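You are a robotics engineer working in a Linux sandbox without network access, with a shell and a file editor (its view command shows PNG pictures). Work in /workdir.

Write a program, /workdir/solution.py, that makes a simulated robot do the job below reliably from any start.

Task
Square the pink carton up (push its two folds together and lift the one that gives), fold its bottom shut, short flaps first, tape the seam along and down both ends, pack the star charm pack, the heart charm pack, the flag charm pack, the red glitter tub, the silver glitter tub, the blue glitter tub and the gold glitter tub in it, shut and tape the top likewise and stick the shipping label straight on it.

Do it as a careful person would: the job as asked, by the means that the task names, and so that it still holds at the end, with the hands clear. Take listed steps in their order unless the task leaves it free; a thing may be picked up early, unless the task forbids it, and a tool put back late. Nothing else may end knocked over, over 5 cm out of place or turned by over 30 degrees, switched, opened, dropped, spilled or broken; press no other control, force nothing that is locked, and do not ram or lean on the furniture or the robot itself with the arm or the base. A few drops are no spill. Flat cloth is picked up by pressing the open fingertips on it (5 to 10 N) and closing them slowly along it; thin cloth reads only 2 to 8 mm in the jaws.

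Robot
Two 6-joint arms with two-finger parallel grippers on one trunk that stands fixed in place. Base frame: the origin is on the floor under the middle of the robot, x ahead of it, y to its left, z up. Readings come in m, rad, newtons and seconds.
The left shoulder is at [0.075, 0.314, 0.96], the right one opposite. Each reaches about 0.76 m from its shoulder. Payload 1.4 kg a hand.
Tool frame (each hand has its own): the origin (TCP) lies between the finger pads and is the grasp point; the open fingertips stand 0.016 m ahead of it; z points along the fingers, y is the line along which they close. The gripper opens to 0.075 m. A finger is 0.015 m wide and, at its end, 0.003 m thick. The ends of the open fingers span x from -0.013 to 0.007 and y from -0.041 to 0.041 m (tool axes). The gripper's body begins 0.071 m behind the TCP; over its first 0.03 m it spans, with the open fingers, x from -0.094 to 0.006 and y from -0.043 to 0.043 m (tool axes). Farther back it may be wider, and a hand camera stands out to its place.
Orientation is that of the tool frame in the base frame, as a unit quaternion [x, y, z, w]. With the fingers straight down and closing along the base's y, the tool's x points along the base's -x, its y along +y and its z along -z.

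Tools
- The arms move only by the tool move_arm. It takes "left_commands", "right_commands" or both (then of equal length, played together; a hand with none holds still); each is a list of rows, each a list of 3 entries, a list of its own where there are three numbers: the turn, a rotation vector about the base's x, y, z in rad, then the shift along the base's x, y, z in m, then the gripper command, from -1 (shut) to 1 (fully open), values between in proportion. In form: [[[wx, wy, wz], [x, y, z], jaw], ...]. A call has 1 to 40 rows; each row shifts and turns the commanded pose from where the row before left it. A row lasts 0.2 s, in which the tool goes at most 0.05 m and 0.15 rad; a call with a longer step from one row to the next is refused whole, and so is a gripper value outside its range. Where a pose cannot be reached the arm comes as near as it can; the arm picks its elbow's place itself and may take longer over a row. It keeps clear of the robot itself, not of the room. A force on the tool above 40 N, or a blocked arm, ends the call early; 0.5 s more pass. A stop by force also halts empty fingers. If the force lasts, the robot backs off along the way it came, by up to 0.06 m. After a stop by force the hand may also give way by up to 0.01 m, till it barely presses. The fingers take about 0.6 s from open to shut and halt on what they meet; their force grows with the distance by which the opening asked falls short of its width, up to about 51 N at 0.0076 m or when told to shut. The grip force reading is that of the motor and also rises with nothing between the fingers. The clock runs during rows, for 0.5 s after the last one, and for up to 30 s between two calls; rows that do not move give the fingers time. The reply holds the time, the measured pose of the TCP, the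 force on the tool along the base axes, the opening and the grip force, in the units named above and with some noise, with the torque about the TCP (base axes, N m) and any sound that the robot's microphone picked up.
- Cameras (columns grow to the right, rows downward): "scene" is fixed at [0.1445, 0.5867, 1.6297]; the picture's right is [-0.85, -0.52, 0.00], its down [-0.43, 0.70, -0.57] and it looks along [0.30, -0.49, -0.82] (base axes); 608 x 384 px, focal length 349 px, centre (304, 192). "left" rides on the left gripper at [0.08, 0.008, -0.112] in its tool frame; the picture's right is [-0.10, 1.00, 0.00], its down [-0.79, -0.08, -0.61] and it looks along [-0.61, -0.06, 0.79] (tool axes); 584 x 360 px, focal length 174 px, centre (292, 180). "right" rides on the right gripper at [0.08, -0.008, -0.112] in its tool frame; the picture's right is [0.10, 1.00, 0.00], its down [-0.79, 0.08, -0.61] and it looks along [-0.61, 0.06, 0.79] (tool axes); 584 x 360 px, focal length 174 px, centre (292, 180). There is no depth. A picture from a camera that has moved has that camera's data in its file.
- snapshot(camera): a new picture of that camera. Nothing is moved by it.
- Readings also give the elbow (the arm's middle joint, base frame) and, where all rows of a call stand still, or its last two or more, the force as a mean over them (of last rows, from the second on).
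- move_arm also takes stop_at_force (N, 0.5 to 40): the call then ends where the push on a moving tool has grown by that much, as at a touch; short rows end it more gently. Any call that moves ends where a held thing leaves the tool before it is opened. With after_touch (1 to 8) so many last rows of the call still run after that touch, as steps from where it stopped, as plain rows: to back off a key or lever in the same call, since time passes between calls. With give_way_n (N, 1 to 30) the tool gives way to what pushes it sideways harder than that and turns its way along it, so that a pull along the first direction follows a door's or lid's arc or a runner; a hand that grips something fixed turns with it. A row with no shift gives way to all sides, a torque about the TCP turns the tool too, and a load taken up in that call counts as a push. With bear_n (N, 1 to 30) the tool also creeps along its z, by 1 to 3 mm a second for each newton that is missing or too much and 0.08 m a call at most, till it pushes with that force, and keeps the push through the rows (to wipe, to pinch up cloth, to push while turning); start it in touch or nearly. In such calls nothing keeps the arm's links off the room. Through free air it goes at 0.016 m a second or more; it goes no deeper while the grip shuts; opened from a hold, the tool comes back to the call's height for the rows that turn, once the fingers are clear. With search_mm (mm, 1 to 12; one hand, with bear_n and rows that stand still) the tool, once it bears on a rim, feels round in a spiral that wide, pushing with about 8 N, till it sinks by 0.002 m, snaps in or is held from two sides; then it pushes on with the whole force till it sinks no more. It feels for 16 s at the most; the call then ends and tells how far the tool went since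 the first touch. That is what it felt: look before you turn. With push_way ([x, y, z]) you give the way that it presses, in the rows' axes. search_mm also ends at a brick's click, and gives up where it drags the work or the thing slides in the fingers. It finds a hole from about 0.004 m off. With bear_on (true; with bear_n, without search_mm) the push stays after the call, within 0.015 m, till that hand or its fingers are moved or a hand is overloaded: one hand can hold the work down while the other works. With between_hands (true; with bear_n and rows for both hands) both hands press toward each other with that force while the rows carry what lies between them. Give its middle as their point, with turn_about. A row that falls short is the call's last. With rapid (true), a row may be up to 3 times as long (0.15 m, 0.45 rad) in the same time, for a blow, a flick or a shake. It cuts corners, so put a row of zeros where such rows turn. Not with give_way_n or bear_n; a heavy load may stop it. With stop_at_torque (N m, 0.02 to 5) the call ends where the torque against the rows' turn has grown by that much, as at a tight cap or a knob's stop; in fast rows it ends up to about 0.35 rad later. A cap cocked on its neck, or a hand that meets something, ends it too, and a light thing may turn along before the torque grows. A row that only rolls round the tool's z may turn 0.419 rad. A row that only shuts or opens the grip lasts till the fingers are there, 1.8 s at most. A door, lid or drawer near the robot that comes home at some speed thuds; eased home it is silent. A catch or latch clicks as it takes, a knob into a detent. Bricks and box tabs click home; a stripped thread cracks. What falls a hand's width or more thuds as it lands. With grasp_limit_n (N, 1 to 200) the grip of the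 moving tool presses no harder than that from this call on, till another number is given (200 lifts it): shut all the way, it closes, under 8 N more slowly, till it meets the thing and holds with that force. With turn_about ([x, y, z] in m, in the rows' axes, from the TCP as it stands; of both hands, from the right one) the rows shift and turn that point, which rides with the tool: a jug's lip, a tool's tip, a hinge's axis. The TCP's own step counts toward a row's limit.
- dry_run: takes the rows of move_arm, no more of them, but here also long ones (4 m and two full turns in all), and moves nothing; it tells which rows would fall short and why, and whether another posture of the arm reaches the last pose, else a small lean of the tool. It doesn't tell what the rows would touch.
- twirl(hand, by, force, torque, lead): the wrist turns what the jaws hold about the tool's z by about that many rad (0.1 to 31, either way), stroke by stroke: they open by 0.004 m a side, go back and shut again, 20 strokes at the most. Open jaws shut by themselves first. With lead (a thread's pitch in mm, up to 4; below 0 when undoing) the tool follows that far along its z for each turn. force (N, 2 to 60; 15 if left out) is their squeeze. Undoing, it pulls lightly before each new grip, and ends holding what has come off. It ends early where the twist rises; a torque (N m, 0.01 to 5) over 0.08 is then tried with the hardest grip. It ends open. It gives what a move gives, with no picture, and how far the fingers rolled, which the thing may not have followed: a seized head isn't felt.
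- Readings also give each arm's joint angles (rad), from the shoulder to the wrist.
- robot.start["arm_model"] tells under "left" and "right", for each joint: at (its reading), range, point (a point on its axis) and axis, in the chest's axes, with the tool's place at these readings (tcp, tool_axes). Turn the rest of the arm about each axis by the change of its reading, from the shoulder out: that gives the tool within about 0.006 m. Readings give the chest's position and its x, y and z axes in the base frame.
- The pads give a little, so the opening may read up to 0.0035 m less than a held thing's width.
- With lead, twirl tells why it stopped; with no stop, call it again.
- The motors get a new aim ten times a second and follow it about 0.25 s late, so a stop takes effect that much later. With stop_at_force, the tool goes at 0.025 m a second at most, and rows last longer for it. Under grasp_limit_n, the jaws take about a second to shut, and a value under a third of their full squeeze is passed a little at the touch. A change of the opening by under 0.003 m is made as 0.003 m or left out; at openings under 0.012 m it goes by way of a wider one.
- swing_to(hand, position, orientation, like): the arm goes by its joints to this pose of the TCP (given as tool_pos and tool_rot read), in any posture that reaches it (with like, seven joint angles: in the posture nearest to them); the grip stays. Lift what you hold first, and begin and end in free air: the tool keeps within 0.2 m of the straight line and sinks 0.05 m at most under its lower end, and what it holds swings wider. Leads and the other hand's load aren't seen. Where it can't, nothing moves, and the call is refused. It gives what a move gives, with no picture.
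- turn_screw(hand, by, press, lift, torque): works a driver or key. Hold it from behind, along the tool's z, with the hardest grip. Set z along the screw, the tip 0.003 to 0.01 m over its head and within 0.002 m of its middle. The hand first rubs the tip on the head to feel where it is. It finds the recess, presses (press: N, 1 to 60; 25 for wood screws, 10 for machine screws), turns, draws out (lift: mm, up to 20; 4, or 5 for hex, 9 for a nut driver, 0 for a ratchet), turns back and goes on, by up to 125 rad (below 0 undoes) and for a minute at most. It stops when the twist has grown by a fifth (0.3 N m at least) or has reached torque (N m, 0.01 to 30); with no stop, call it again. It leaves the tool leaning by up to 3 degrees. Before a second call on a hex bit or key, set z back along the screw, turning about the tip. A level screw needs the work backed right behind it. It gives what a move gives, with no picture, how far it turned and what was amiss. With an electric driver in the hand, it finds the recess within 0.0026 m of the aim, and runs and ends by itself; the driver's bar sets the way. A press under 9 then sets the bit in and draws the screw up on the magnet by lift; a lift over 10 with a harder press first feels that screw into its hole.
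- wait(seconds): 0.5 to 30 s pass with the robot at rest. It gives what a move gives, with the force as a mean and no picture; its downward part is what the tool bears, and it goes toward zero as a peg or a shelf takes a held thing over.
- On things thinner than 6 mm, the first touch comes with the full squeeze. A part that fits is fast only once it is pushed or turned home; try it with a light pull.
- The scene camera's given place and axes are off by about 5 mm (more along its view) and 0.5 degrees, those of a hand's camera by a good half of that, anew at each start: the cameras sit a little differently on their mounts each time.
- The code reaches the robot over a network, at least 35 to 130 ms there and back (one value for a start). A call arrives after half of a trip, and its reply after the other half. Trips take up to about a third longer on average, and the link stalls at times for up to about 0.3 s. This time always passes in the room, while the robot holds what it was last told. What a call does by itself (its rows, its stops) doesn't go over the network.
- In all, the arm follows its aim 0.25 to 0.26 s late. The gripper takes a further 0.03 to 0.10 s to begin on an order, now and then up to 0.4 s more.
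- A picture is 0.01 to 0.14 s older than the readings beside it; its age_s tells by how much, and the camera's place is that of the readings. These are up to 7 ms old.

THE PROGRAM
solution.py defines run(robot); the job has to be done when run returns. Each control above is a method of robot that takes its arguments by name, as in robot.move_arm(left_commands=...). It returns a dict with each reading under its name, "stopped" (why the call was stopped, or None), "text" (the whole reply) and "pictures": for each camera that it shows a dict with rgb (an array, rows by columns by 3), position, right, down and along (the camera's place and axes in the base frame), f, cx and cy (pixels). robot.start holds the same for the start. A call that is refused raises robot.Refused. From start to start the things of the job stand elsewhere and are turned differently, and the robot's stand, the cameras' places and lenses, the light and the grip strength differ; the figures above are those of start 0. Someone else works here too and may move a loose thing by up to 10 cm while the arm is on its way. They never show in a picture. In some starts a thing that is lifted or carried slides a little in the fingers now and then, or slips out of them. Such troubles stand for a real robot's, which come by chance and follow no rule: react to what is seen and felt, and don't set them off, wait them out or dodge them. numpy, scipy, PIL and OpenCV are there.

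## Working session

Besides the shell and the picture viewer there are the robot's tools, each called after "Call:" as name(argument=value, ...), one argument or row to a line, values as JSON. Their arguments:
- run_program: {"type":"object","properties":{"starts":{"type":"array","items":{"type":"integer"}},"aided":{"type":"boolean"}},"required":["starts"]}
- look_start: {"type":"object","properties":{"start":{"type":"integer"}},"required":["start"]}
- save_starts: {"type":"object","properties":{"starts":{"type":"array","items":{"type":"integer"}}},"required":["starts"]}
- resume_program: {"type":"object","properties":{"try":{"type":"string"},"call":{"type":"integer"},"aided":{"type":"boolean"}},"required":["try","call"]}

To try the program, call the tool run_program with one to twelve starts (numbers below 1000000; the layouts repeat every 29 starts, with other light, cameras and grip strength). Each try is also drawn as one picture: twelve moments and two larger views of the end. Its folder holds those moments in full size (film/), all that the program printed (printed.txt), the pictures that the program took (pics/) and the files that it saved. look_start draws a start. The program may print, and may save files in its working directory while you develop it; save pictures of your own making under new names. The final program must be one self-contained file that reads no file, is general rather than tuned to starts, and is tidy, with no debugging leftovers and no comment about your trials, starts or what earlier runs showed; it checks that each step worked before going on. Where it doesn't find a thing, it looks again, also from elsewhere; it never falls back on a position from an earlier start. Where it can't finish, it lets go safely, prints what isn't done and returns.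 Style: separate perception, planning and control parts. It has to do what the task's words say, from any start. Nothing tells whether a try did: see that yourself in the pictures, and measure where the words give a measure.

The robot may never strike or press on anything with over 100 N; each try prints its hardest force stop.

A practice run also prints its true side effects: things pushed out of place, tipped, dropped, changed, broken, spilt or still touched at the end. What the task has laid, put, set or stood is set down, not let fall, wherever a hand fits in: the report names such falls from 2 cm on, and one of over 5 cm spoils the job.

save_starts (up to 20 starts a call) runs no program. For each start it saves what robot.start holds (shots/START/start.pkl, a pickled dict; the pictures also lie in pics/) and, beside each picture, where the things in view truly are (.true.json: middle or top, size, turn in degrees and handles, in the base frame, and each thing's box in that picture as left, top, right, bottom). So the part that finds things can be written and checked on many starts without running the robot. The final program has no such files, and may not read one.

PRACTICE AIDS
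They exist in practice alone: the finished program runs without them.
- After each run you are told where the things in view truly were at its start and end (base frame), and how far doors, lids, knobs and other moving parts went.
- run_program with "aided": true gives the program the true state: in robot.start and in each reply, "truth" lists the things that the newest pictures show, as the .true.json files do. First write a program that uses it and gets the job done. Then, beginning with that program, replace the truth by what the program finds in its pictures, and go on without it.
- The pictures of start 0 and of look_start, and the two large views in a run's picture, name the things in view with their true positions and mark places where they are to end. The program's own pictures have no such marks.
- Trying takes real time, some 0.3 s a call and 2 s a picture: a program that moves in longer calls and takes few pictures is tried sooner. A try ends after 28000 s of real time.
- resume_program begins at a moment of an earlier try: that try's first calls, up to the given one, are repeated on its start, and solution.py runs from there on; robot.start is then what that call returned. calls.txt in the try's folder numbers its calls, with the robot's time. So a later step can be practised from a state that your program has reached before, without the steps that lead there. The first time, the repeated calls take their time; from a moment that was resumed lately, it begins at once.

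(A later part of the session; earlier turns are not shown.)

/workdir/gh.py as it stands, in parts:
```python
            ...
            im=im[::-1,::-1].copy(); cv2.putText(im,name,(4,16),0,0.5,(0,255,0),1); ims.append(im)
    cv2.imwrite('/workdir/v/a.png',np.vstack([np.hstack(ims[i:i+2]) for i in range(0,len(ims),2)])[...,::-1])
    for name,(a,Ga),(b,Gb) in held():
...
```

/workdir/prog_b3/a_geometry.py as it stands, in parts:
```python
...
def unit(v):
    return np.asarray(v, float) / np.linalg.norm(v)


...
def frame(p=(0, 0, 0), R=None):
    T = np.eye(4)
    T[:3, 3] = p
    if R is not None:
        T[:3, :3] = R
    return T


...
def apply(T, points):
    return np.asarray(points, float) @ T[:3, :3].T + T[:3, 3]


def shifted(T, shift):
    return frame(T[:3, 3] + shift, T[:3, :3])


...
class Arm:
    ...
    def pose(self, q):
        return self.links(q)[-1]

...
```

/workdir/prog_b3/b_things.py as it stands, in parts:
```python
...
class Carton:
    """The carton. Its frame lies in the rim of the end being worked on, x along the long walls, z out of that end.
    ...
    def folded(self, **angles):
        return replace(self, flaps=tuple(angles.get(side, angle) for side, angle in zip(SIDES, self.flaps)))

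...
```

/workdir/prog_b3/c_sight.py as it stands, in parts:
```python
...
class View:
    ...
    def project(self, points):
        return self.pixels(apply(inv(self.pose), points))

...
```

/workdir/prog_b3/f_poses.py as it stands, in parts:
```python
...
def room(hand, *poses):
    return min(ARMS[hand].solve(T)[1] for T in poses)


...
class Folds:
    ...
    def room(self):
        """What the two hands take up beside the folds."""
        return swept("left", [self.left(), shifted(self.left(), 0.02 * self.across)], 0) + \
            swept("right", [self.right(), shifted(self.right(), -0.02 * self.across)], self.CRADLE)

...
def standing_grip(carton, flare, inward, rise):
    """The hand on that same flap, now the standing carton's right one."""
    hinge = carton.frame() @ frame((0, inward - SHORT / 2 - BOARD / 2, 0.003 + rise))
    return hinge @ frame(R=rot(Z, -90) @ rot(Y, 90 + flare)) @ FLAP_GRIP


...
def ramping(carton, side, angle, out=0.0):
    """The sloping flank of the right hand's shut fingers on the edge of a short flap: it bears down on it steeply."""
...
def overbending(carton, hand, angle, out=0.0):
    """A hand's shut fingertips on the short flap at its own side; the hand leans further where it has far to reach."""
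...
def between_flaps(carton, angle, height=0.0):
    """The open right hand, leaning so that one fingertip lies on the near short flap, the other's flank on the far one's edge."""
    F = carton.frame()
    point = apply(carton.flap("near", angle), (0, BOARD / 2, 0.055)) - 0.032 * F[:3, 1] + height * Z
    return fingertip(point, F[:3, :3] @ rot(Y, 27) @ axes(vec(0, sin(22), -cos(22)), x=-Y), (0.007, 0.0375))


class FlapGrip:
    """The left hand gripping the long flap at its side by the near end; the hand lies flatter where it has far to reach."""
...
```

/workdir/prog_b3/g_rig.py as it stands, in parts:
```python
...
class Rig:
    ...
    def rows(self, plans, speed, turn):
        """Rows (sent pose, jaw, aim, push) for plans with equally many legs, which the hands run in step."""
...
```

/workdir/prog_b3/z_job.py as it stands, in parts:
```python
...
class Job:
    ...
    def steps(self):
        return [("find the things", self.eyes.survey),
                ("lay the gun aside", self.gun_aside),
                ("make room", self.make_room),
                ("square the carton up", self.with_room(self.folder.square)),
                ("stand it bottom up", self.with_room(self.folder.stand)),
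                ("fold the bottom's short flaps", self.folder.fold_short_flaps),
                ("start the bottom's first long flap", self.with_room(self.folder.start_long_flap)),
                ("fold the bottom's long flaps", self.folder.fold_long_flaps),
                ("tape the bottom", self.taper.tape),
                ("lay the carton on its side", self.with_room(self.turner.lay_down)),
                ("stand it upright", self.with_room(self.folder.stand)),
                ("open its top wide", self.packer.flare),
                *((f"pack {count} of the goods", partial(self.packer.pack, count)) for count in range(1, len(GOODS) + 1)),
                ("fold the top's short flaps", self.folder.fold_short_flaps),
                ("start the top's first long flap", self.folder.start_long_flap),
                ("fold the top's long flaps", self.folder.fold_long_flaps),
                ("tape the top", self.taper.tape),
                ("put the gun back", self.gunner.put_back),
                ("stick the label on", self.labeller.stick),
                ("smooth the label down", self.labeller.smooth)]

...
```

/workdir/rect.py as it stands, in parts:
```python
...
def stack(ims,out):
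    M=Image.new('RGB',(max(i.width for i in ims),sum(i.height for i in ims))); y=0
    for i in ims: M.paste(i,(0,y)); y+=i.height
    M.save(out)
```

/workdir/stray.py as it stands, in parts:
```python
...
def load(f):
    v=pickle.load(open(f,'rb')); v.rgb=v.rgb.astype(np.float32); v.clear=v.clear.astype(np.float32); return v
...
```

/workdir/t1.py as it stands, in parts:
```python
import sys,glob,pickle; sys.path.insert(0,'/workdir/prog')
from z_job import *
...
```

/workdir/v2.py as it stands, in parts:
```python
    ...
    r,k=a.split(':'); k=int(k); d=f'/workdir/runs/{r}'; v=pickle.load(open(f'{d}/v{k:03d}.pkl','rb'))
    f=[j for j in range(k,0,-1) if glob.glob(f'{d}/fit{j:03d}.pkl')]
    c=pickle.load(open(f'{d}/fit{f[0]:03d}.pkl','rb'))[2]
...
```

View /workdir/runs/060_start2/film.png

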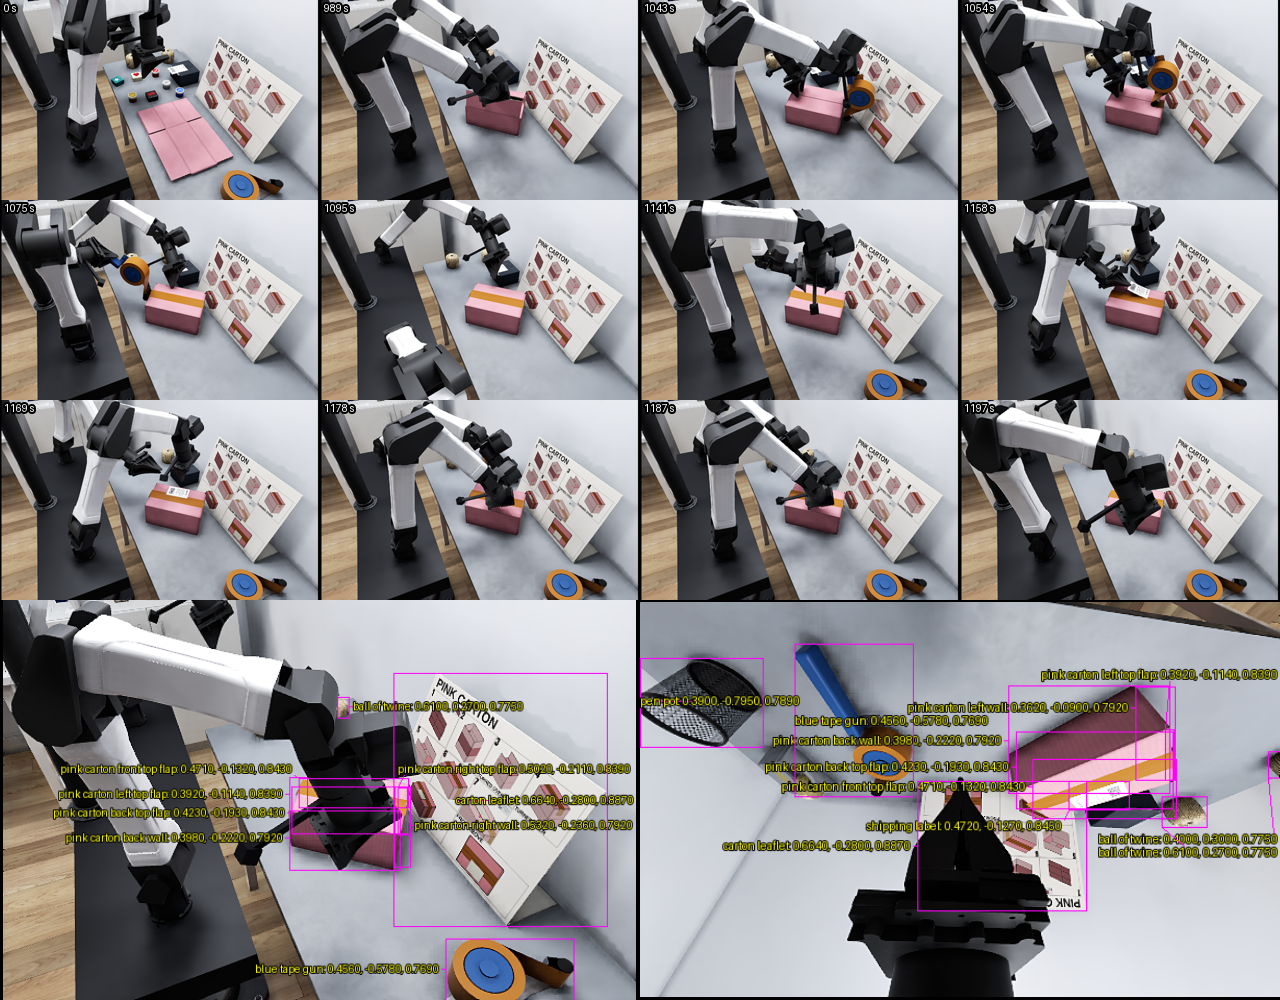

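```bash
cd /workdir; cat prog/l_tape.py; grep -n "def tape_\|def taped" -A22 prog/d_finders.py | head -60
```

```text
from k_turn import *

# ---------------------------------------------------------------------------------------------------------------------
# Control: taping
# ---------------------------------------------------------------------------------------------------------------------


class Taper(Worker):
    """Tapes the seam of the end that is up: the right hand rolls the gun, the left one holds the carton.

    The tape is heard to rip as it unrolls, and to snap where a strip ends. `whole` is set once one is laid in a piece.
    """

    FORCE, FIRM, EASED = 5.5, 7.5, 4.8

    def __init__(self, rig, eyes, gunner, folder, turner):
        super().__init__(rig, eyes)
        self.gunner, self.folder, self.turner = gunner, folder, turner
        self.seam, self.stops, self.whole = None, 0, False

    def tool(self, station, out=0.0):
        return self.seam.gun(station, out) @ self.gunner.held

    def gun(self):
        return self.rig.pose("right") @ inv(self.gunner.held)

    def go_on(self, motion):
        """Repeats a motion that is stopped, a few times in all, as the tape ties the gun to the carton till it is cut."""
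        while True:
            try:
                return motion()
            except Trouble:
                self.stops += 1
                if self.stops > 3 or not self.gunner.holds():
                    raise

    def glide(self, station, out):
        self.go_on(lambda: self.rig.track({"right": self.tool(station, out)}, speed=0.05))

    def press(self, station, force):
        self.go_on(lambda: self.rig.move({"right": (self.tool(station), -force * self.seam.normal(station))}, speed=0.05))

    def roll(self, stations, force=FORCE, gain=0.0):
        """Leads the roller through stations with an even force. It can be steered only where it rolls along the top."""
        for station in stations:
            self.press(station, force)
            self.seam.feel(station, self.gun())
            self.rig.hands["right"].aim = self.tool(station)
            self.rig.correct("right", gain=gain)

    def prepare(self):
        """Takes the gun to the far end of the carton, and shuts the flaps."""
        scene, gunner = self.scene, self.gunner
        if not Seam(scene.carton).within_reach():
            self.turner.swivel(SLANT - 2)
        self.go({"left": vantage("left", scene.carton, scene.solids())})
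        gunner.take_for_taping(scene.working_room())
        self.go({"right": Seam(scene.carton).gun(Seam.READY) @ gunner.held})
        gunner.gauge()
        self.eyes.carton(scene.carton, ["left"], lean=2)
        self.folder.hold_shut()
        self.seam, self.stops = Seam(scene.carton), 0

    def start(self):
        """Presses the tape's end on the far wall and rolls up it, harder each time till the tape has taken."""
        rig = self.rig
        rig.track({"right": [self.tool(Seam.READY), self.tool(Seam.START, 0.015)]}, speed=0.1)
        rig.move({"left": -14 * Z})
        for force in (self.FORCE, 7, 8.5):
            self.glide(Seam.START, 0.006)
            self.roll([Seam.START] * 2, force)
            self.roll(Seam.RISE[:1], force)
            rig.heard = ""
            self.roll(Seam.RISE[1:], force)
            if "rip" in rig.heard and "snap" not in rig.heard:
                return
            self.glide(Seam.RISE[-1], 0.012)
        raise Trouble("the tape doesn't take")

    def steady(self):
        """Takes the left fingers off the flaps, which the tape now holds, and bears down beside the tape's way."""
        rig, carton = self.rig, self.scene.carton
        rig.relax("left")
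        first, *rest = crossing(carton)
        rig.move({"left": [first, SHUT, *rest]}, speed=0.12)
        rig.correct("left")
        rig.move({"left": [steadying(carton, 0.002), (steadying(carton), -18 * Z)]}, speed=0.05)
        rig.correct("left", gain=0.5)

    def round_edge(self):
        """Draws the roller clear of the near edge, off which the soft wrist would snap, and presses it on just below."""
        def below(margin):
            return self.seam.miss(Seam.UNDER, self.gun())[2] < margin

        self.press(Seam.BRINK, 0.25 * self.FORCE)
        for out in (0.01, 0.016, 0.022):
            self.glide(Seam.BEYOND, out)
            self.glide(Seam.UNDER, out)
            if below(0.007):
                self.glide(Seam.UNDER, 0.004)
                self.roll([Seam.UNDER], self.EASED)
                if below(0.009):
                    return
            self.rig.relax("right")
        raise Trouble("the roller doesn't get round the edge")

    def lay_strip(self):
        self.prepare()
        rig = self.rig
        self.start()
        self.roll(Seam.CREST, (self.FORCE + self.FIRM) / 2)
        self.roll(Seam.ONSET, self.FIRM, gain=0.5)
        self.go_on(self.steady)
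        self.roll(Seam.RUN[:-1], self.FIRM, gain=0.5)
        self.roll(Seam.RUN[-1:], gain=0.5)
        self.round_edge()
        self.roll(Seam.FALL[:1], self.EASED)
        torn, rig.heard = "snap" in rig.heard, ""
        for last in Seam.FALL[1:] + Seam.CUT:
            self.roll([last], self.EASED)
            if "snap" in rig.heard:
                break
        rig.relax()
        rig.move({"right": self.tool(last, 0.02)}, speed=0.06)
        above = shifted(self.tool(last, 0.03), 0.09 * Z)
        rig.move({"left": steadying(self.scene.carton, 0.05), "right": [above, shifted(above, vec(0, -0.13, 0.02))]}, speed=0.15)
        expect("snap" in rig.heard, "the tape was not cut")
        expect(not torn, "the tape tore on the way")
        self.whole = True

    def tape(self):
        if not self.whole:
            self.lay_strip()
            self.gunner.put(self.gunner.berth)
        carton = self.eyes.carton(self.scene.carton, lean=2)
        self.whole = False
        expect(min(tape_cover(self.eyes.latest, carton)) > 0.7, "the tape doesn't lie along the seam and down the wall")
153:def tape_cover(views, carton):
154-    """The share of the seam, and that of the upper part of the near wall, that is seen to be under tape."""
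155-    seam = [(x, y, BOARD / 2) for x in np.linspace(-0.1, 0.1, 21) for y in (-0.004, 0.004)]
156-    tail = [(-LONG / 2 - BOARD, 0, -z) for z in np.linspace(0.008, 0.032, 7)]
157-    shares = []
158-    for points, normal in ((seam, Z), (tail, -X)):
159-        facing = [view for view in views if (apply(inv(carton.frame()), view.pose[:3, 3]) - points[0]) @ normal > 0.03]
160-        taped = [sample(view.layer("orange")[0], view.project(apply(carton.frame(), points))) > 0.5 for view in facing]
161-        shares.append(np.any(taped, 0).mean() if facing else 1.0)
162-    return shares
163-
164-
165-def fit_gun(views, guess):
166-    """The pose of the gun on the table, from the outlines of its roll and handle."""
167-    prior, poses = spread(0.012, 0.012, 1e-4, 1e-4, 1e-4, 0.12), [view.pose for view in views]
168-    return guess @ twist(fit_outline(lambda x: (Gun.parts(guess @ twist(x)), poses), np.zeros(6), prior, views, (14, 9, 6, 4, 3)).values)
169-
170-
171-def gun_near(view, guess):
172-    """The pose of the gun if a view shows it about where it is thought to lie, else None."""
173-    G = fit_gun([view], fit_gun([view], guess))
174-    coloured = np.maximum(view.layer("orange")[0], view.layer("blue")[0])
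175-    masks = [view.silhouette([apply(inv(view.pose) @ G, part)]) * view.clear for part in (Gun.ROLL, Gun.HANDLE)]
```

```bash
cd /workdir; for s in 1 3 9 28 6 12; do echo "=== $s"; grep -A1 "snap\|== 9 \|== 2[23] " runs/060_start$s/printed.txt | grep -v "^--" | cut -c1-175; done | head -120
```

```text
=== 1
      ! {'heard': 'snap'}
[464] lay_strip:120 r(318,-1,1041) e(0,1,3) F(-7,6,-6) w22 G(0,1,2) R(-133,3,-55) dG(1,1,1) Rt(-130,6,-57) | C(539,-95,866) y141 t90 bbf=90 bw=90 fbf=90 lbf=90 rbf=90 rw=90
== 9 tape the bottom: t=493.4 call 445
   carton [74, 75, 76] (491,-155) y-38 l0 f(93,91,90,90) a0.66 n211 err(-1,0,1) 0.6 | C(540,-95,866) y141 t90 bbf=90 bw=90 fbf=90 lbf=90 rbf=90 rw=90
== 22 fold the top's long flaps: t=1142.6 call 950
   gun [161] False False
      ! {'heard': 'snap, rip'}
[1200] start:72 r(596,-225,1007) e(3,2,0) F(6,-4,-8) w22 G(3,3,0) R(120,9,-42) dG(0,0,0) Rt(118,7,-42) | C(559,-104,792) y-41 t90 btf=90 bw=90 ftf=90 ltf=90 lw=90 rbf=90 rtf=9
      ! {'heard': 'snap'}
[1232] lay_strip:120 r(339,-3,968) e(1,3,5) F(-3,4,-8) w22 G(0,0,0) R(-133,9,-54) dG(1,1,1) Rt(-130,11,-52) | C(559,-104,792) y-41 t90 btf=90 bw=90 ftf=90 ltf=90 lw=90 rbf=90 
== 23 tape the top: t=1260.3 call 1059
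   gun [171] (427,-706,769) y17 d(9,3,0) err(8,5,0) 1.1
=== 3
      ! {'heard': 'snap'}
[446] lay_strip:120 r(285,-1,1041) e(1,2,4) F(-6,6,-4) w22 G(4,1,3) R(-129,7,-53) dG(0,0,0) Rt(-132,3,-56) | C(505,-94,866) y139 t90 bbf=90 fbf=90 lbf=90 rbf=90 rw=89
== 9 tape the bottom: t=473.4 call 435
   carton [76, 77, 78] (453,-152) y-41 l1 f(90,90,90,90) a0.80 n276 err(-1,-4,1) 0.2 | C(505,-91,866) y139 t90 bbf=90 bw=91 fbf=90 lbf=90 rbf=90 rw=89
== 22 fold the top's long flaps: t=977.7 call 840
   gun [142] (470,-537,769) y35 d(-1,-1,0) err(1,-3,0) -0.7
      ! {'heard': 'rip, snap, rip'}
[1015] start:71 r(539,-224,995) e(2,2,3) F(9,-6,-3) w22 G(3,1,1) R(126,5,-53) dG(2,0,-2) Rt(120,4,-53) | C(496,-96,792) y-41 t90 btf=90 bw=91 ftf=90 ltf=90 lw=89 rbf=90 rtf=90
      ! {'heard': 'snap, rip, snap, rip, snap'}
[1050] lay_strip:120 r(278,0,969) e(2,5,5) F(-7,5,-5) w22 G(2,1,1) R(-130,11,-51) dG(0,0,0) Rt(-130,9,-52) | C(496,-96,792) y-41 t90 btf=90 bw=91 ftf=90 ltf=90 lw=89 rbf=90 rt
== 23 tape the top: t=1078.2 call 942
   gun [150] (474,-530,769) y37 d(6,0,0) err(5,2,0) 0.3
=== 9
      ! {'heard': 'snap'}
[362] lay_strip:120 r(306,-1,1038) e(2,2,2) F(-6,6,-7) w22 G(-1,2,-3) R(-131,7,-57) dG(0,1,0) Rt(-130,7,-55) | C(527,-94,866) y139 t90 bbf=90 bw=90 fbf=90 lbf=90 rbf=90 rw=90
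== 9 tape the bottom: t=388.3 call 385
   carton [62, 63, 64] (476,-154) y-41 l0 f(90,90,90,90) a0.73 n230 err(-1,-2,1) 0.4 | C(527,-94,866) y139 t90 bbf=90 bw=90 fbf=90 lbf=90 lw=90 rbf=90 rw=90
== 22 fold the top's long flaps: t=920.4 call 834
   gun [134] (358,-659,769) y29 d(2,1,0) err(3,0,0) -0.7
      ! {'heard': 'snap, rip'}
[956] start:72 r(548,-227,1007) e(2,2,3) F(6,-3,-7) w22 G(1,2,0) R(124,9,-39) dG(1,0,0) Rt(124,8,-39) | C(510,-102,792) y-41 t90 btf=90 bw=90 ftf=90 ltf=90 lw=90 rbf=90 rtf=90
      ! {'heard': 'snap, rip, snap, rip, snap'}
[985] lay_strip:120 r(293,-6,967) e(1,2,6) F(-8,4,-5) w22 G(-2,1,-3) R(-128,9,-54) dG(0,0,0) Rt(-127,9,-51) | C(510,-102,792) y-41 t90 btf=90 bw=90 ftf=90 ltf=90 lw=90 rbf=90 
== 23 tape the top: t=1010.3 call 936
   gun [142] (362,-655,769) y30 d(2,1,0) err(2,1,0) 0.4
=== 28
      ! {'heard': 'snap'}
[407] lay_strip:120 r(296,-17,1038) e(2,2,2) F(-4,6,-7) w22 G(0,-4,-2) R(-131,7,-54) dG(0,0,1) Rt(-132,9,-51) | C(524,-91,866) y144 t90 bbf=90 bw=90 fbf=90 lbf=90 rbf=90 rw=90
== 9 tape the bottom: t=433.7 call 402
   carton [66, 67, 68] (478,-155) y-36 l0 f(91,90,90,90) a0.74 n233 err(0,-3,1) -0.2 | C(524,-90,866) y144 t90 bbf=90 bw=90 fbf=90 lbf=90 rbf=90 rw=90
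== 22 fold the top's long flaps: t=1060.5 call 906
   gun [148] False False
      ! {'heard': 'snap, rip'}
[1114] start:72 r(546,-233,1007) e(3,3,1) F(4,-4,-8) w22 G(1,0,-2) R(117,10,-41) dG(2,0,-1) Rt(114,10,-39) | C(511,-107,792) y-42 t90 btf=90 bw=90 ftf=90 ltf=90 lw=90 rbf=90 r
      ! {'heard': 'snap'}
[1143] lay_strip:120 r(293,-9,967) e(1,2,3) F(-7,4,-5) w22 G(1,-2,-3) R(-136,7,-54) dG(0,1,0) Rt(-137,10,-51) | C(511,-107,792) y-42 t90 btf=90 bw=90 ftf=90 ltf=90 lw=90 rbf=9
== 23 tape the top: t=1170.6 call 1014
   gun [158] (369,-691,769) y15 d(4,2,0) err(-1,0,0) -0.0
=== 6
      ! {'heard': 'snap'}
[398] lay_strip:120 r(290,-15,1045) e(1,0,3) F(-6,5,-5) w22 G(0,1,2) R(-121,3,-51) dG(0,1,1) Rt(-119,6,-52) | C(517,-103,866) y145 t90 bbf=90 fbf=90 lbf=90 rbf=90 rw=89
== 9 tape the bottom: t=424.8 call 415
   carton [67, 68, 69] (470,-166) y-35 l1 f(92,90,90,90) a0.75 n235 err(0,-4,1) 0.6 | C(516,-100,866) y144 t90 bbf=90 bw=91 fbf=90 rbf=90 rw=89
=== 12
      ! {'heard': 'snap'}
[374] lay_strip:120 r(300,-3,1040) e(1,1,4) F(-5,4,-7) w22 G(2,0,-2) R(-129,7,-54) dG(0,1,1) Rt(-128,6,-51) | C(523,-92,866) y141 t90 bbf=90 bw=90 fbf=90 lbf=90 rbf=90 rw=90
== 9 tape the bottom: t=400.3 call 396
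   carton [64, 65, 66] (474,-153) y-39 l-0 f(91,91,90,90) a0.82 n259 err(-1,-1,1) 0.2 | C(523,-92,866) y141 t90 bbf=90 bw=90 fbf=90 lbf=90 rbf=90 rw=90
```

```bash
cd /workdir; cat > tp.py <<'E'
"""python3 tp.py RUN s s ..: unfolded near wall | top | far wall of the taped ends, from the best saved views"""
import sys,glob,pickle; sys.path.insert(0,'/workdir/prog')
from z_job import *
K=1500; rows=[]
def face(v,F,o,u,w,a,b):
    g=np.stack(np.meshgrid(np.arange(int(a*K))/K,np.arange(int(b*K))/K),-1); P=apply(F,(o+g[...,:1]*u+g[...,1:]*w).reshape(-1,3))
    p=v.project(P).reshape(*g.shape).astype(np.float32); return cv2.remap(v.rgb,p[...,0],p[...,1],cv2.INTER_CUBIC)
for s in sys.argv[2:]:
    d=f'/workdir/runs/{sys.argv[1]}_start{s}'; V=[]
    for f in sorted(glob.glob(d+'/v*.pkl')):
        k=int(f[-7:-4]); fs=[j for j in range(k,k-3,-1) if glob.glob(f'{d}/fit{j:03d}.pkl')]
        if fs: V.append((pickle.load(open(f,'rb')),pickle.load(open(f'{d}/fit{fs[0]:03d}.pkl','rb'))[2]))
    row=[]
    def best(sel,n,o):
        sc=lambda vc:(lambda p:unit(p)@n/np.linalg.norm(p)**0.5)(apply(inv(vc[1].frame()),vc[0].pose[:3,3])-o)
        return max(sel,key=sc) if sel else None
    H=0.105
    bt=[x for x in V if x[0].step=='tape the bottom'][-3:]; tp=[x for x in V if x[0].step=='tape the top'][-3:]+[x for x in V if 'label' in x[0].step]; up=[x for x in V if x[0].step in('stand it upright','open its top wide')][-6:]
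    for top,walls in ((bt,up),(tp,tp)):
        for sel,n,o,u,a in ((walls,-X,vec(-LONG/2-BOARD,0.078,-H),Z,H),(top,Z,vec(-LONG/2,0.078,BOARD/2),X,LONG),(walls,X,vec(LONG/2+BOARD,0.078,0),-Z,H)):
            b=best(sel,n,o*[1,0,1]); row.append(face(b[0],b[1].frame(),o,u,-Y,a,0.156) if b else np.zeros((int(0.156*K),int(a*K),3),np.uint8))
        row.append(np.zeros((int(0.156*K),8,3),np.uint8))
    r=np.hstack(row); cv2.putText(r,s,(3,16),0,0.6,(0,255,0),2); rows.append(r); rows.append(r[:4]*0)
cv2.imwrite('/workdir/v/a.png',np.vstack(rows)[...,::-1])
E
python3 tp.py 060 1 2 3 9 28
```

```text
(no output)
```

View /workdir/v/a.png

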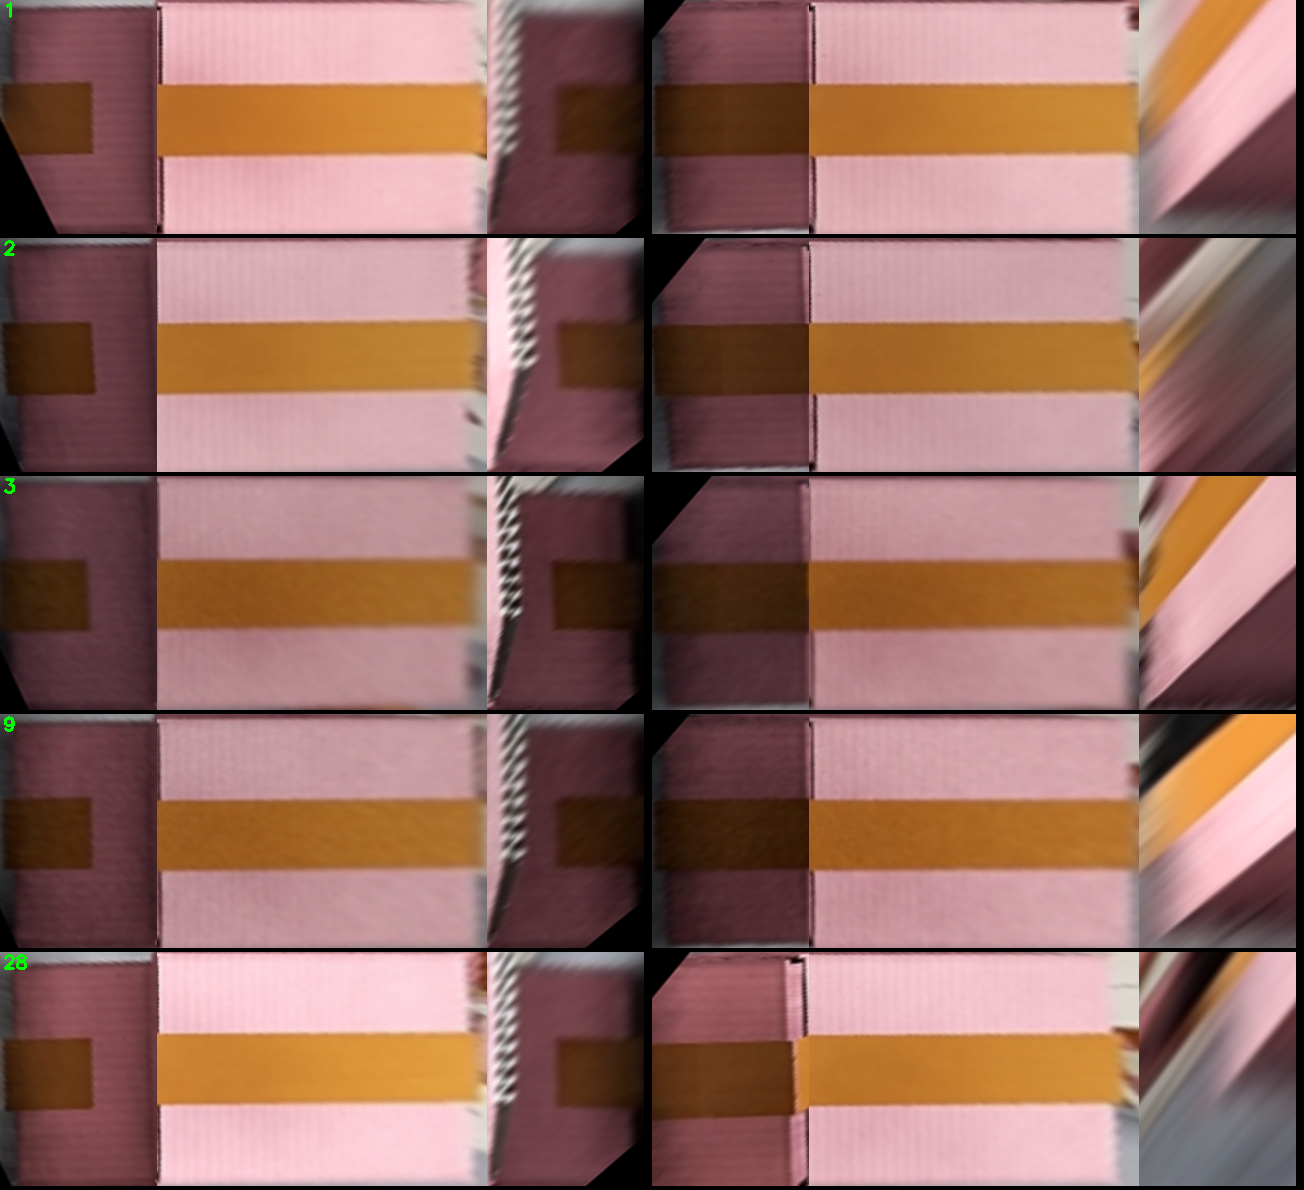

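```bash
cd /workdir; cat > t1.py <<'E'
import sys,glob,pickle; sys.path.insert(0,'/workdir/prog')
from z_job import *
np.set_printoptions(precision=2,suppress=True,linewidth=200)
for floored in (False,True):
  for y in (-0.19,-0.165,-0.14):
    o=[]
    for yaw in (-94,-88,-82,-76,-70):
        for x in np.arange(0.62,0.4,-0.005):
            c=Carton(vec(x,y),yaw,floored=floored).folded(left=3); g=FlapGrip(c)
            if room('left',g.pose(c,3,0.06))>0.22: break
        o.append('%d: %.3f'%(yaw,x))
    print(floored,y,o)
print('short flaps: min room left/right (overbending), ramping far/near, between_flaps')
for x in (0.445,0.52,0.54):
  for y in (-0.165,-0.14):
    for yaw in (-88,-82,-76,-70):
        c=Carton(vec(x,y),yaw)
        print(x,y,yaw,np.array([min(room(h,overbending(c,h,a,o)) for a,o in ((20,0.035),(30,0),(60,0),(90,0),(140,0))) for h in HANDS]),
          np.array([min(room('right',shifted(ramping(c,s,a),o*Z)) for a,o in ((0,0.027),(24,0),(52,0),(20,0.03))) for s in ('far','near')]),
          np.array([room('right',between_flaps(c,100,h)) for h in (0.14,0)]),np.array([room('right',standing_grip(c,*a)) for a in ((17,0.03,0.055),(15,0,0.005))]))
E
python3 t1.py; grep -n "def find_goods" -A22 prog/d_finders.py; cat dry.py | head -70
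```

```text
False -0.19 ['-94: 0.515', '-88: 0.545', '-82: 0.575', '-76: 0.610', '-70: 0.620']
False -0.165 ['-94: 0.525', '-88: 0.555', '-82: 0.585', '-76: 0.615', '-70: 0.620']
False -0.14 ['-94: 0.520', '-88: 0.565', '-82: 0.595', '-76: 0.620', '-70: 0.620']
True -0.19 ['-94: 0.530', '-88: 0.560', '-82: 0.590', '-76: 0.620', '-70: 0.620']
True -0.165 ['-94: 0.535', '-88: 0.570', '-82: 0.600', '-76: 0.620', '-70: 0.620']
True -0.14 ['-94: 0.535', '-88: 0.575', '-82: 0.605', '-76: 0.620', '-70: 0.620']
short flaps: min room left/right (overbending), ramping far/near, between_flaps
0.445 -0.165 -88 [0.75 0.36] [0.35 0.33] [0.53 1.06] [0.23 0.2 ]
0.445 -0.165 -82 [0.78 0.04] [0.41 0.43] [0.48 1.03] [0.36 0.36]
0.445 -0.165 -76 [ 0.79 -0.12] [0.46 0.52] [0.41 0.96] [0.37 0.51]
0.445 -0.165 -70 [ 0.77 -0.27] [0.39 0.48] [0.34 0.89] [0.36 0.51]
0.445 -0.14 -88 [0.86 0.42] [0.3  0.27] [0.56 1.07] [0.15 0.12]
0.445 -0.14 -82 [0.89 0.31] [0.37 0.38] [0.5  1.06] [0.29 0.27]
0.445 -0.14 -76 [ 0.9  -0.01] [0.42 0.48] [0.44 0.99] [0.36 0.43]
0.445 -0.14 -70 [ 0.88 -0.17] [0.45 0.49] [0.37 0.92] [0.36 0.52]
0.52 -0.165 -88 [0.26 0.27] [0.25 0.39] [0.42 0.98] [0.29 0.27]
0.52 -0.165 -82 [0.26 0.1 ] [0.31 0.41] [0.34 0.91] [0.32 0.42]
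0.52 -0.165 -76 [ 0.25 -0.05] [0.36 0.37] [0.25 0.83] [0.32 0.49]
0.52 -0.165 -70 [ 0.26 -0.21] [0.35 0.33] [0.14 0.74] [0.3  0.48]
0.52 -0.14 -88 [0.32 0.31] [0.19 0.35] [0.43 0.99] [0.22 0.2 ]
0.52 -0.14 -82 [0.4  0.28] [0.26 0.39] [0.36 0.93] [0.31 0.35]
0.52 -0.14 -76 [0.45 0.03] [0.32 0.37] [0.27 0.85] [0.31 0.49]
0.52 -0.14 -70 [ 0.46 -0.12] [0.37 0.32] [0.16 0.77] [0.3  0.48]
0.54 -0.165 -88 [0.27 0.28] [0.19 0.35] [0.36 0.93] [0.29 0.29]
0.54 -0.165 -82 [0.25 0.11] [0.25 0.34] [0.27 0.86] [0.29 0.43]
0.54 -0.165 -76 [ 0.27 -0.04] [0.31 0.3 ] [0.16 0.78] [0.29 0.47]
0.54 -0.165 -70 [ 0.25 -0.19] [0.34 0.25] [-0.01  0.69] [0.27 0.46]
0.54 -0.14 -88 [0.27 0.28] [0.12 0.32] [0.37 0.95] [0.24 0.22]
0.54 -0.14 -82 [0.28 0.27] [0.19 0.31] [0.28 0.88] [0.28 0.36]
0.54 -0.14 -76 [0.27 0.04] [0.26 0.29] [0.17 0.8 ] [0.28 0.47]
0.54 -0.14 -70 [ 0.29 -0.11] [0.31 0.24] [-0.01  0.71] [0.26 0.46]
96:def find_goods(views, kinds, low, high, taken):
97-    """Those of the goods that are found in an area; the silver tub comes last, as the other tubs' rims resemble it."""
98-    found = {}
99-    for kind in sorted(kinds, key=lambda kind: "silver" in kind.name):
100-        thing, score = find_thing(views, kind, low, high, taken + [other.place for other in found.values()])
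101-        if score > 0.62:
102-            found[kind] = thing
103-    return found
104-
105-
106-def search_carton(views, guess, span, turn):
107-    """The place and yaw, roughly, at which the carton's shape covers the most pink and the least else."""
108-    masks = []
109-    for view in views:
110-        pink = view.layer("pink")[0] * view.clear
111-        masks.append(cv2.resize(2 * pink - view.clear, None, fx=0.25, fy=0.25, interpolation=cv2.INTER_AREA) / (pink.sum() + 500))
112-    best = -np.inf, guess
113-    for yaw in guess.yaw + np.arange(-turn, turn + 1, 7.5):
114-        corners = np.vstack(replace(guess, yaw=yaw).parts())
115-        for shift in grid((-span, -span), (span + 0.001, span + 0.001), 0.0, 0.02).reshape(-1, 3):
116-            score = 0
117-            for view, mask in zip(views, masks):
118-                hull = cv2.convexHull((view.project(corners + shift).clip(-2e4, 2e4) * 4).astype(np.int32))
"""kinematic dry run with oracle eyes: python3 dry.py [-f FIRST_STEP] [-l LAST] START.."""
import sys,os,pickle,time,traceback
sys.path.insert(0,'/workdir/prog')
from z_job import *
import z_job,h_eyes
np.set_printoptions(precision=3,suppress=True,linewidth=220)
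W=pickle.load(open('/workdir/worlds.pkl','rb'))
MODS=[m for m in list(sys.modules.values()) if '/prog/' in (getattr(m,'__file__',None) or '')]
def soft(ok,why):
    if not ok and ('reach' in why or 'room' in why or 'in the way' in why): raise Trouble(why)
for m in MODS:
    m.expect=soft; m.search_carton=lambda v,g,*a:g; m.flap_angle=lambda v,c,s,e:c.angle(s); m.gun_near=lambda v,g:g; m.tape_cover=lambda v,c:(1,1); m.fit_carton=lambda v,g,*a:(g,Fit(0,0,1,99))
FAULT=float(os.environ.get('FAULT',0))
class Fake:
    class Refused(Exception): pass
    def __init__(s,n):
        s.start=pickle.load(open(f'/workdir/shots/{n%29}/start.pkl','rb')); s.now={k:v for k,v in s.start.items() if k!='pictures'}
        s.T={h:read_pose(s.now,h) for h in HANDS}; s.worst={}; s.job=None; s.moving=[]
    def note(s,key,v,more=''):
        if v<s.worst.get(key,(9,))[0]:
            f=[f for f in traceback.extract_stack() if ('/prog/' in f.filename or f.name=='survey') and f.name not in('move','play','track','travel','go','anchor')][-1]; s.worst[key]=(v,f'{f.name}:{f.lineno}{more and chr(47)+more}')
    def put(s):
        B={}
        for h in HANDS:
            q,r=ARMS[h].solve(s.T[h]); s.note('room '+h[0],r)
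            s.now[h+'_tool_pos']=s.T[h][:3,3].tolist(); s.now[h+'_tool_rot']=Rotation.from_matrix(s.T[h][:3,:3]).as_quat().tolist()
            H=s.job.rig.hands[h]; B[h]=spheres_at(h,H.bias.true(s.T[h],-H.effort(H.aim,NO_PUSH)/Arm.STIFFNESS),s.now[h+'_width'],H.load)
            sc=s.job.eyes.scene
            if sc:
                s.note('clutter',clearance(B[h],sc.clutter+STAND),f'{h[0]}{np.argmin([clearance(b[None],sc.clutter+STAND) for b in B[h]])}' if clearance(B[h],sc.clutter+STAND)<0.01 else '')
                others=sc.solids('table','carton')[len(STAND)+len(sc.clutter):]
                if others: s.note('things',clearance(B[h][[0,1,2,3,4,5,6,7,-1]],others))
            if sc and any(f.name=='travel' for f in traceback.extract_stack()) and h in s.moving:
                P=[]
                for part in sc.carton.parts()[:8]:
                    F=frame(part[0],np.column_stack([unit(part[k]-part[0]) for k in (4,2,1)])); p=apply(inv(F),part); P.append(Solid(F,p.min(0),p.max(0)))
                s.note('carton',clearance(B[h],P),f'{h[0]}{np.argmin([clearance(b[None],P) for b in B[h]])}' if clearance(B[h],P)<0.01 else '')
        big=lambda b:b[b[:,3]>0.015]
        s.note('arms',clearance(big(B['left']),STAND[:0]+[Solid(frame(),(9,9,9),(10,10,10))],big(B['right'])))
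    def move_arm(s,**k):
        n=max(map(len,k.values())); s.moving=[key[:-9] for key in k]
        for i in range(n):
            for key,rows in k.items():
                h=key[:-9]; w,d,j=rows[i]; assert len(rows)==n and np.linalg.norm(d)<=0.05 and np.linalg.norm(w)<=0.15,(w,d)
                s.T[h]=frame(s.T[h][:3,3]+d,matrix(w)@s.T[h][:3,:3]); s.now[h+'_width']=(j+1)*0.0375 if not(len(s.job.rig.hands[h].load) and FAULT) else max(0.023,(j+1)*0.0375+0.004)
            s.put()
        s.now['time']+=0.2*n+0.6; s.now['stopped']=None; s.now['heard']='rip'
        if FAULT and s.job.eyes.scene and np.random.rand()<FAULT:
            s.now['stopped']='force'; print('   fault at',[f.name for f in traceback.extract_stack() if '/prog/' in f.filename][1:5])
        return dict(s.now)
    def swing_to(s,hand,position,orientation): s.T[hand]=frame(position,Rotation.from_quat(orientation).as_matrix()); s.put(); return dict(s.now)
    def wait(s,seconds): s.now['time']+=seconds; return dict(s.now)
def world(n):
    w=W[n]
    if isinstance(w,Scene): return copy.deepcopy(w)
    c,G,goods,front,side,S,label=w; return Scene(c,{g.kind:g for g in goods},G,label,front,S+feeder(label),side)
def oracle(job,n):
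    e=job.eyes
    def survey():
        job.rig.travel(REST,UNSURVEYED,OPEN); e.scene=world(n); return e.scene
    z_job.Seam.feel=lambda *a:0; z_job.Seam.miss=lambda *a:0*Z
    e.survey=survey; e.follow_goods=lambda:False; e.view=lambda *c:None; job.gunner.gauge=lambda:None; e.thing=lambda h,t:t; e.goods=lambda k:None; e.label_on=lambda c:None; e.label_on_feeder=lambda:False; h_eyes.find_thing=lambda v,k,*a,**kw:(e.scene.label,1)
    if hasattr(sys.modules['__main__'],'more'): more(job)
exec(open('/workdir/dry_more.py').read()) if os.path.exists('/workdir/dry_more.py') else None
if __name__=='__main__':
  a=sys.argv[1:]; first=last=None; every='-v' in a; a=[x for x in a if x!='-v']
  CK=None
  if '-c' in a: k=a.index('-c'); CK=a[k+1]; del a[k:k+2]
  if '-l' in a: k=a.index('-l'); last=a[k+1]; del a[k:k+2]
  if '-f' in a: k=a.index('-f'); first=a[k+1]; del a[k:k+2]
```

```bash
cd /workdir; grep -n "ARMS\[" prog/*.py | cut -c1-150; grep -n "Bias(" prog/*.py; sed -n 70,100p dry.py; cat dry_more.py 2>/dev/null | head -20; grep -n "def find_thing" -A40 prog/d_finders.py; cat ed.py
```

```text
prog/b_things.py:17:    _, elbow, pitch, centre, T = ARMS[hand].links(q)
prog/d_finders.py:27:        arm = ARMS[hand]
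prog/d_finders.py:65:                q = ARMS[view.camera].solve(view.given @ inv(self.given[view.camera]))[0]
prog/d_finders.py:66:                joints[view] = q + ARMS[view.camera].sag(q)
prog/e_routes.py:25:    arm = ARMS[hand]
prog/f_poses.py:65:    return min(ARMS[hand].solve(T)[1] for T in poses)
prog/f_poses.py:69:    return balls(hand, ARMS[hand].solve(T)[0], opening, load)
prog/h_eyes.py:31:            views += self.tour(hand, [ARMS[hand].pose(vec(*q)) for q in CALIBRATION[hand]] + above, UNSURVEYED)
prog/d_finders.py:29:        return Bias(arm, self.given[hand] @ twist(values[9:]), values[:6], values[6:9] - error)
  if '-f' in a: k=a.index('-f'); first=a[k+1]; del a[k:k+2]
  for n in (map(int,a) if a else W):
    r=Fake(n); job=r.job=Job(r); oracle(job,n); t0=time.time(); out=[]; on=not first
    done=[]
    if CK:
        c=pickle.load(open(CK,'rb')); job.rig.hands=c['hands']; job.eyes.scene=c['scene']; done=c['done']
        for name,d in c['own'].items(): (job if name=='job' else getattr(job,name)).__dict__.update(d)
        for h in HANDS: r.T[h]=job.rig.hands[h].sent
        for h in HANDS: r.now[h+'_tool_pos']=r.T[h][:3,3].tolist(); r.now[h+'_tool_rot']=Rotation.from_matrix(r.T[h][:3,:3]).as_quat().tolist()
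    for words,step in job.steps():
        if words in done: continue
        r.worst={}; on=on or first in words
        try: job.persist(step) if FAULT else step()
        except Trouble as e: out.append(f'   TROUBLE {words}: {e} {[f"{f.name}:{f.lineno}" for f in traceback.extract_tb(e.__traceback__)][1:4]}'); break
        lim={'room l':0.1,'room r':0.1,'clutter':0.004,'things':0.0,'arms':0.012,'carton':0.008}
        bad=[f'{k} {v:.3f}@{w}' for k,(v,w) in r.worst.items() if v<lim[k] or every]
        if bad and on: out.append(f'   {words}: '+', '.join(bad))
        if last and last in words: break
    print(n,''.join(k.name[0] for k in job.eyes.scene.packed),f"t={r.now['time']:.0f} cpu={time.time()-t0:.0f}",*out,sep='\n' if out else ' ')
if os.environ.get('TRACE'):
    _shift=Porter.shift
    def shift(self,kind,wanted,keep_out,fits=lambda t:1.0,nested=False):
        a=self.scene.goods[kind].place.copy(); r=_shift(self,kind,wanted,keep_out,fits,nested); t=self.scene.goods[kind]
        print('    shift',kind.name,a,'->',t.place,'want',wanted,'fits %.2f'%fits(t)); return r
    Porter.shift=shift
    _rel=best_release
    def rel(hand,thing,grasp,places,solids,fits):
        r=_rel(hand,thing,grasp,places,solids,fits)
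        if r[0] is None:
            held=inv(upright(thing.place,thing.yaw))@grasp
            print('     none',thing.kind.name,hand,len(places),'yaw',bearing(grasp[:,2]),'pitch',np.degrees(np.arccos(-grasp[2,2])),[round(comfort(hand,thing,upright(p,thing.yaw)@held,solids),1) for p in places[::8]])
        return r
    import i_carry; i_carry.best_release=rel
83:def find_thing(views, kind, low, high, taken=(), base=TABLE):
84-    """The best match for a kind of thing within an area, and its score."""
85-    def yaws(first, last, step):
86-        return np.arange(first, last, step) if kind.symmetry else [0.0]
87-
88-    height, margin = base + kind.height, kind.half + 0.015
89-    plan = Plan(views, np.subtract(low, margin), np.add(high, margin), height, 0.002)
90-    place, yaw, _ = plan.match(kind.zones, kind.shape, yaws(-kind.symmetry / 2, kind.symmetry / 2, 9), taken)
91-    plan = Plan(views, place - margin - 0.025, place + margin + 0.025, height, 0.001)
92-    place, yaw, score = plan.match(kind.zones, kind.shape, yaws(yaw - 9, yaw + 10, 1.5), taken)
93-    return Thing(kind, place, yaw), score
94-
95-
96-def find_goods(views, kinds, low, high, taken):
97-    """Those of the goods that are found in an area; the silver tub comes last, as the other tubs' rims resemble it."""
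98-    found = {}
99-    for kind in sorted(kinds, key=lambda kind: "silver" in kind.name):
100-        thing, score = find_thing(views, kind, low, high, taken + [other.place for other in found.values()])
101-        if score > 0.62:
102-            found[kind] = thing
103-    return found
104-
105-
106-def search_carton(views, guess, span, turn):
107-    """The place and yaw, roughly, at which the carton's shape covers the most pink and the least else."""
108-    masks = []
109-    for view in views:
110-        pink = view.layer("pink")[0] * view.clear
111-        masks.append(cv2.resize(2 * pink - view.clear, None, fx=0.25, fy=0.25, interpolation=cv2.INTER_AREA) / (pink.sum() + 500))
112-    best = -np.inf, guess
113-    for yaw in guess.yaw + np.arange(-turn, turn + 1, 7.5):
114-        corners = np.vstack(replace(guess, yaw=yaw).parts())
115-        for shift in grid((-span, -span), (span + 0.001, span + 0.001), 0.0, 0.02).reshape(-1, 3):
116-            score = 0
117-            for view, mask in zip(views, masks):
118-                hull = cv2.convexHull((view.project(corners + shift).clip(-2e4, 2e4) * 4).astype(np.int32))
119-                score += mask[cv2.fillConvexPoly(np.zeros(mask.shape, np.uint8), hull, 1, shift=4) > 0].sum()
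120-            if score > best[0]:
121-                best = score, replace(guess, place=guess.place + shift[:2], yaw=yaw)
122-    return best[1]
123-
def sub(f,*pairs):
    f='/workdir/prog/'+f if '/' not in f else f
    s=open(f).read()
    for a,b in pairs:
        assert a in s,(f,a[:70]); s=s.replace(a,b)
    open(f,'w').write(s)
def between(f,a,b,new):
    f='/workdir/prog/'+f if '/' not in f else f
    s=open(f).read(); i=s.index(a); j=s.index(b,i+1) if b else len(s)
    open(f,'w').write(s[:i]+new+s[j:])
```

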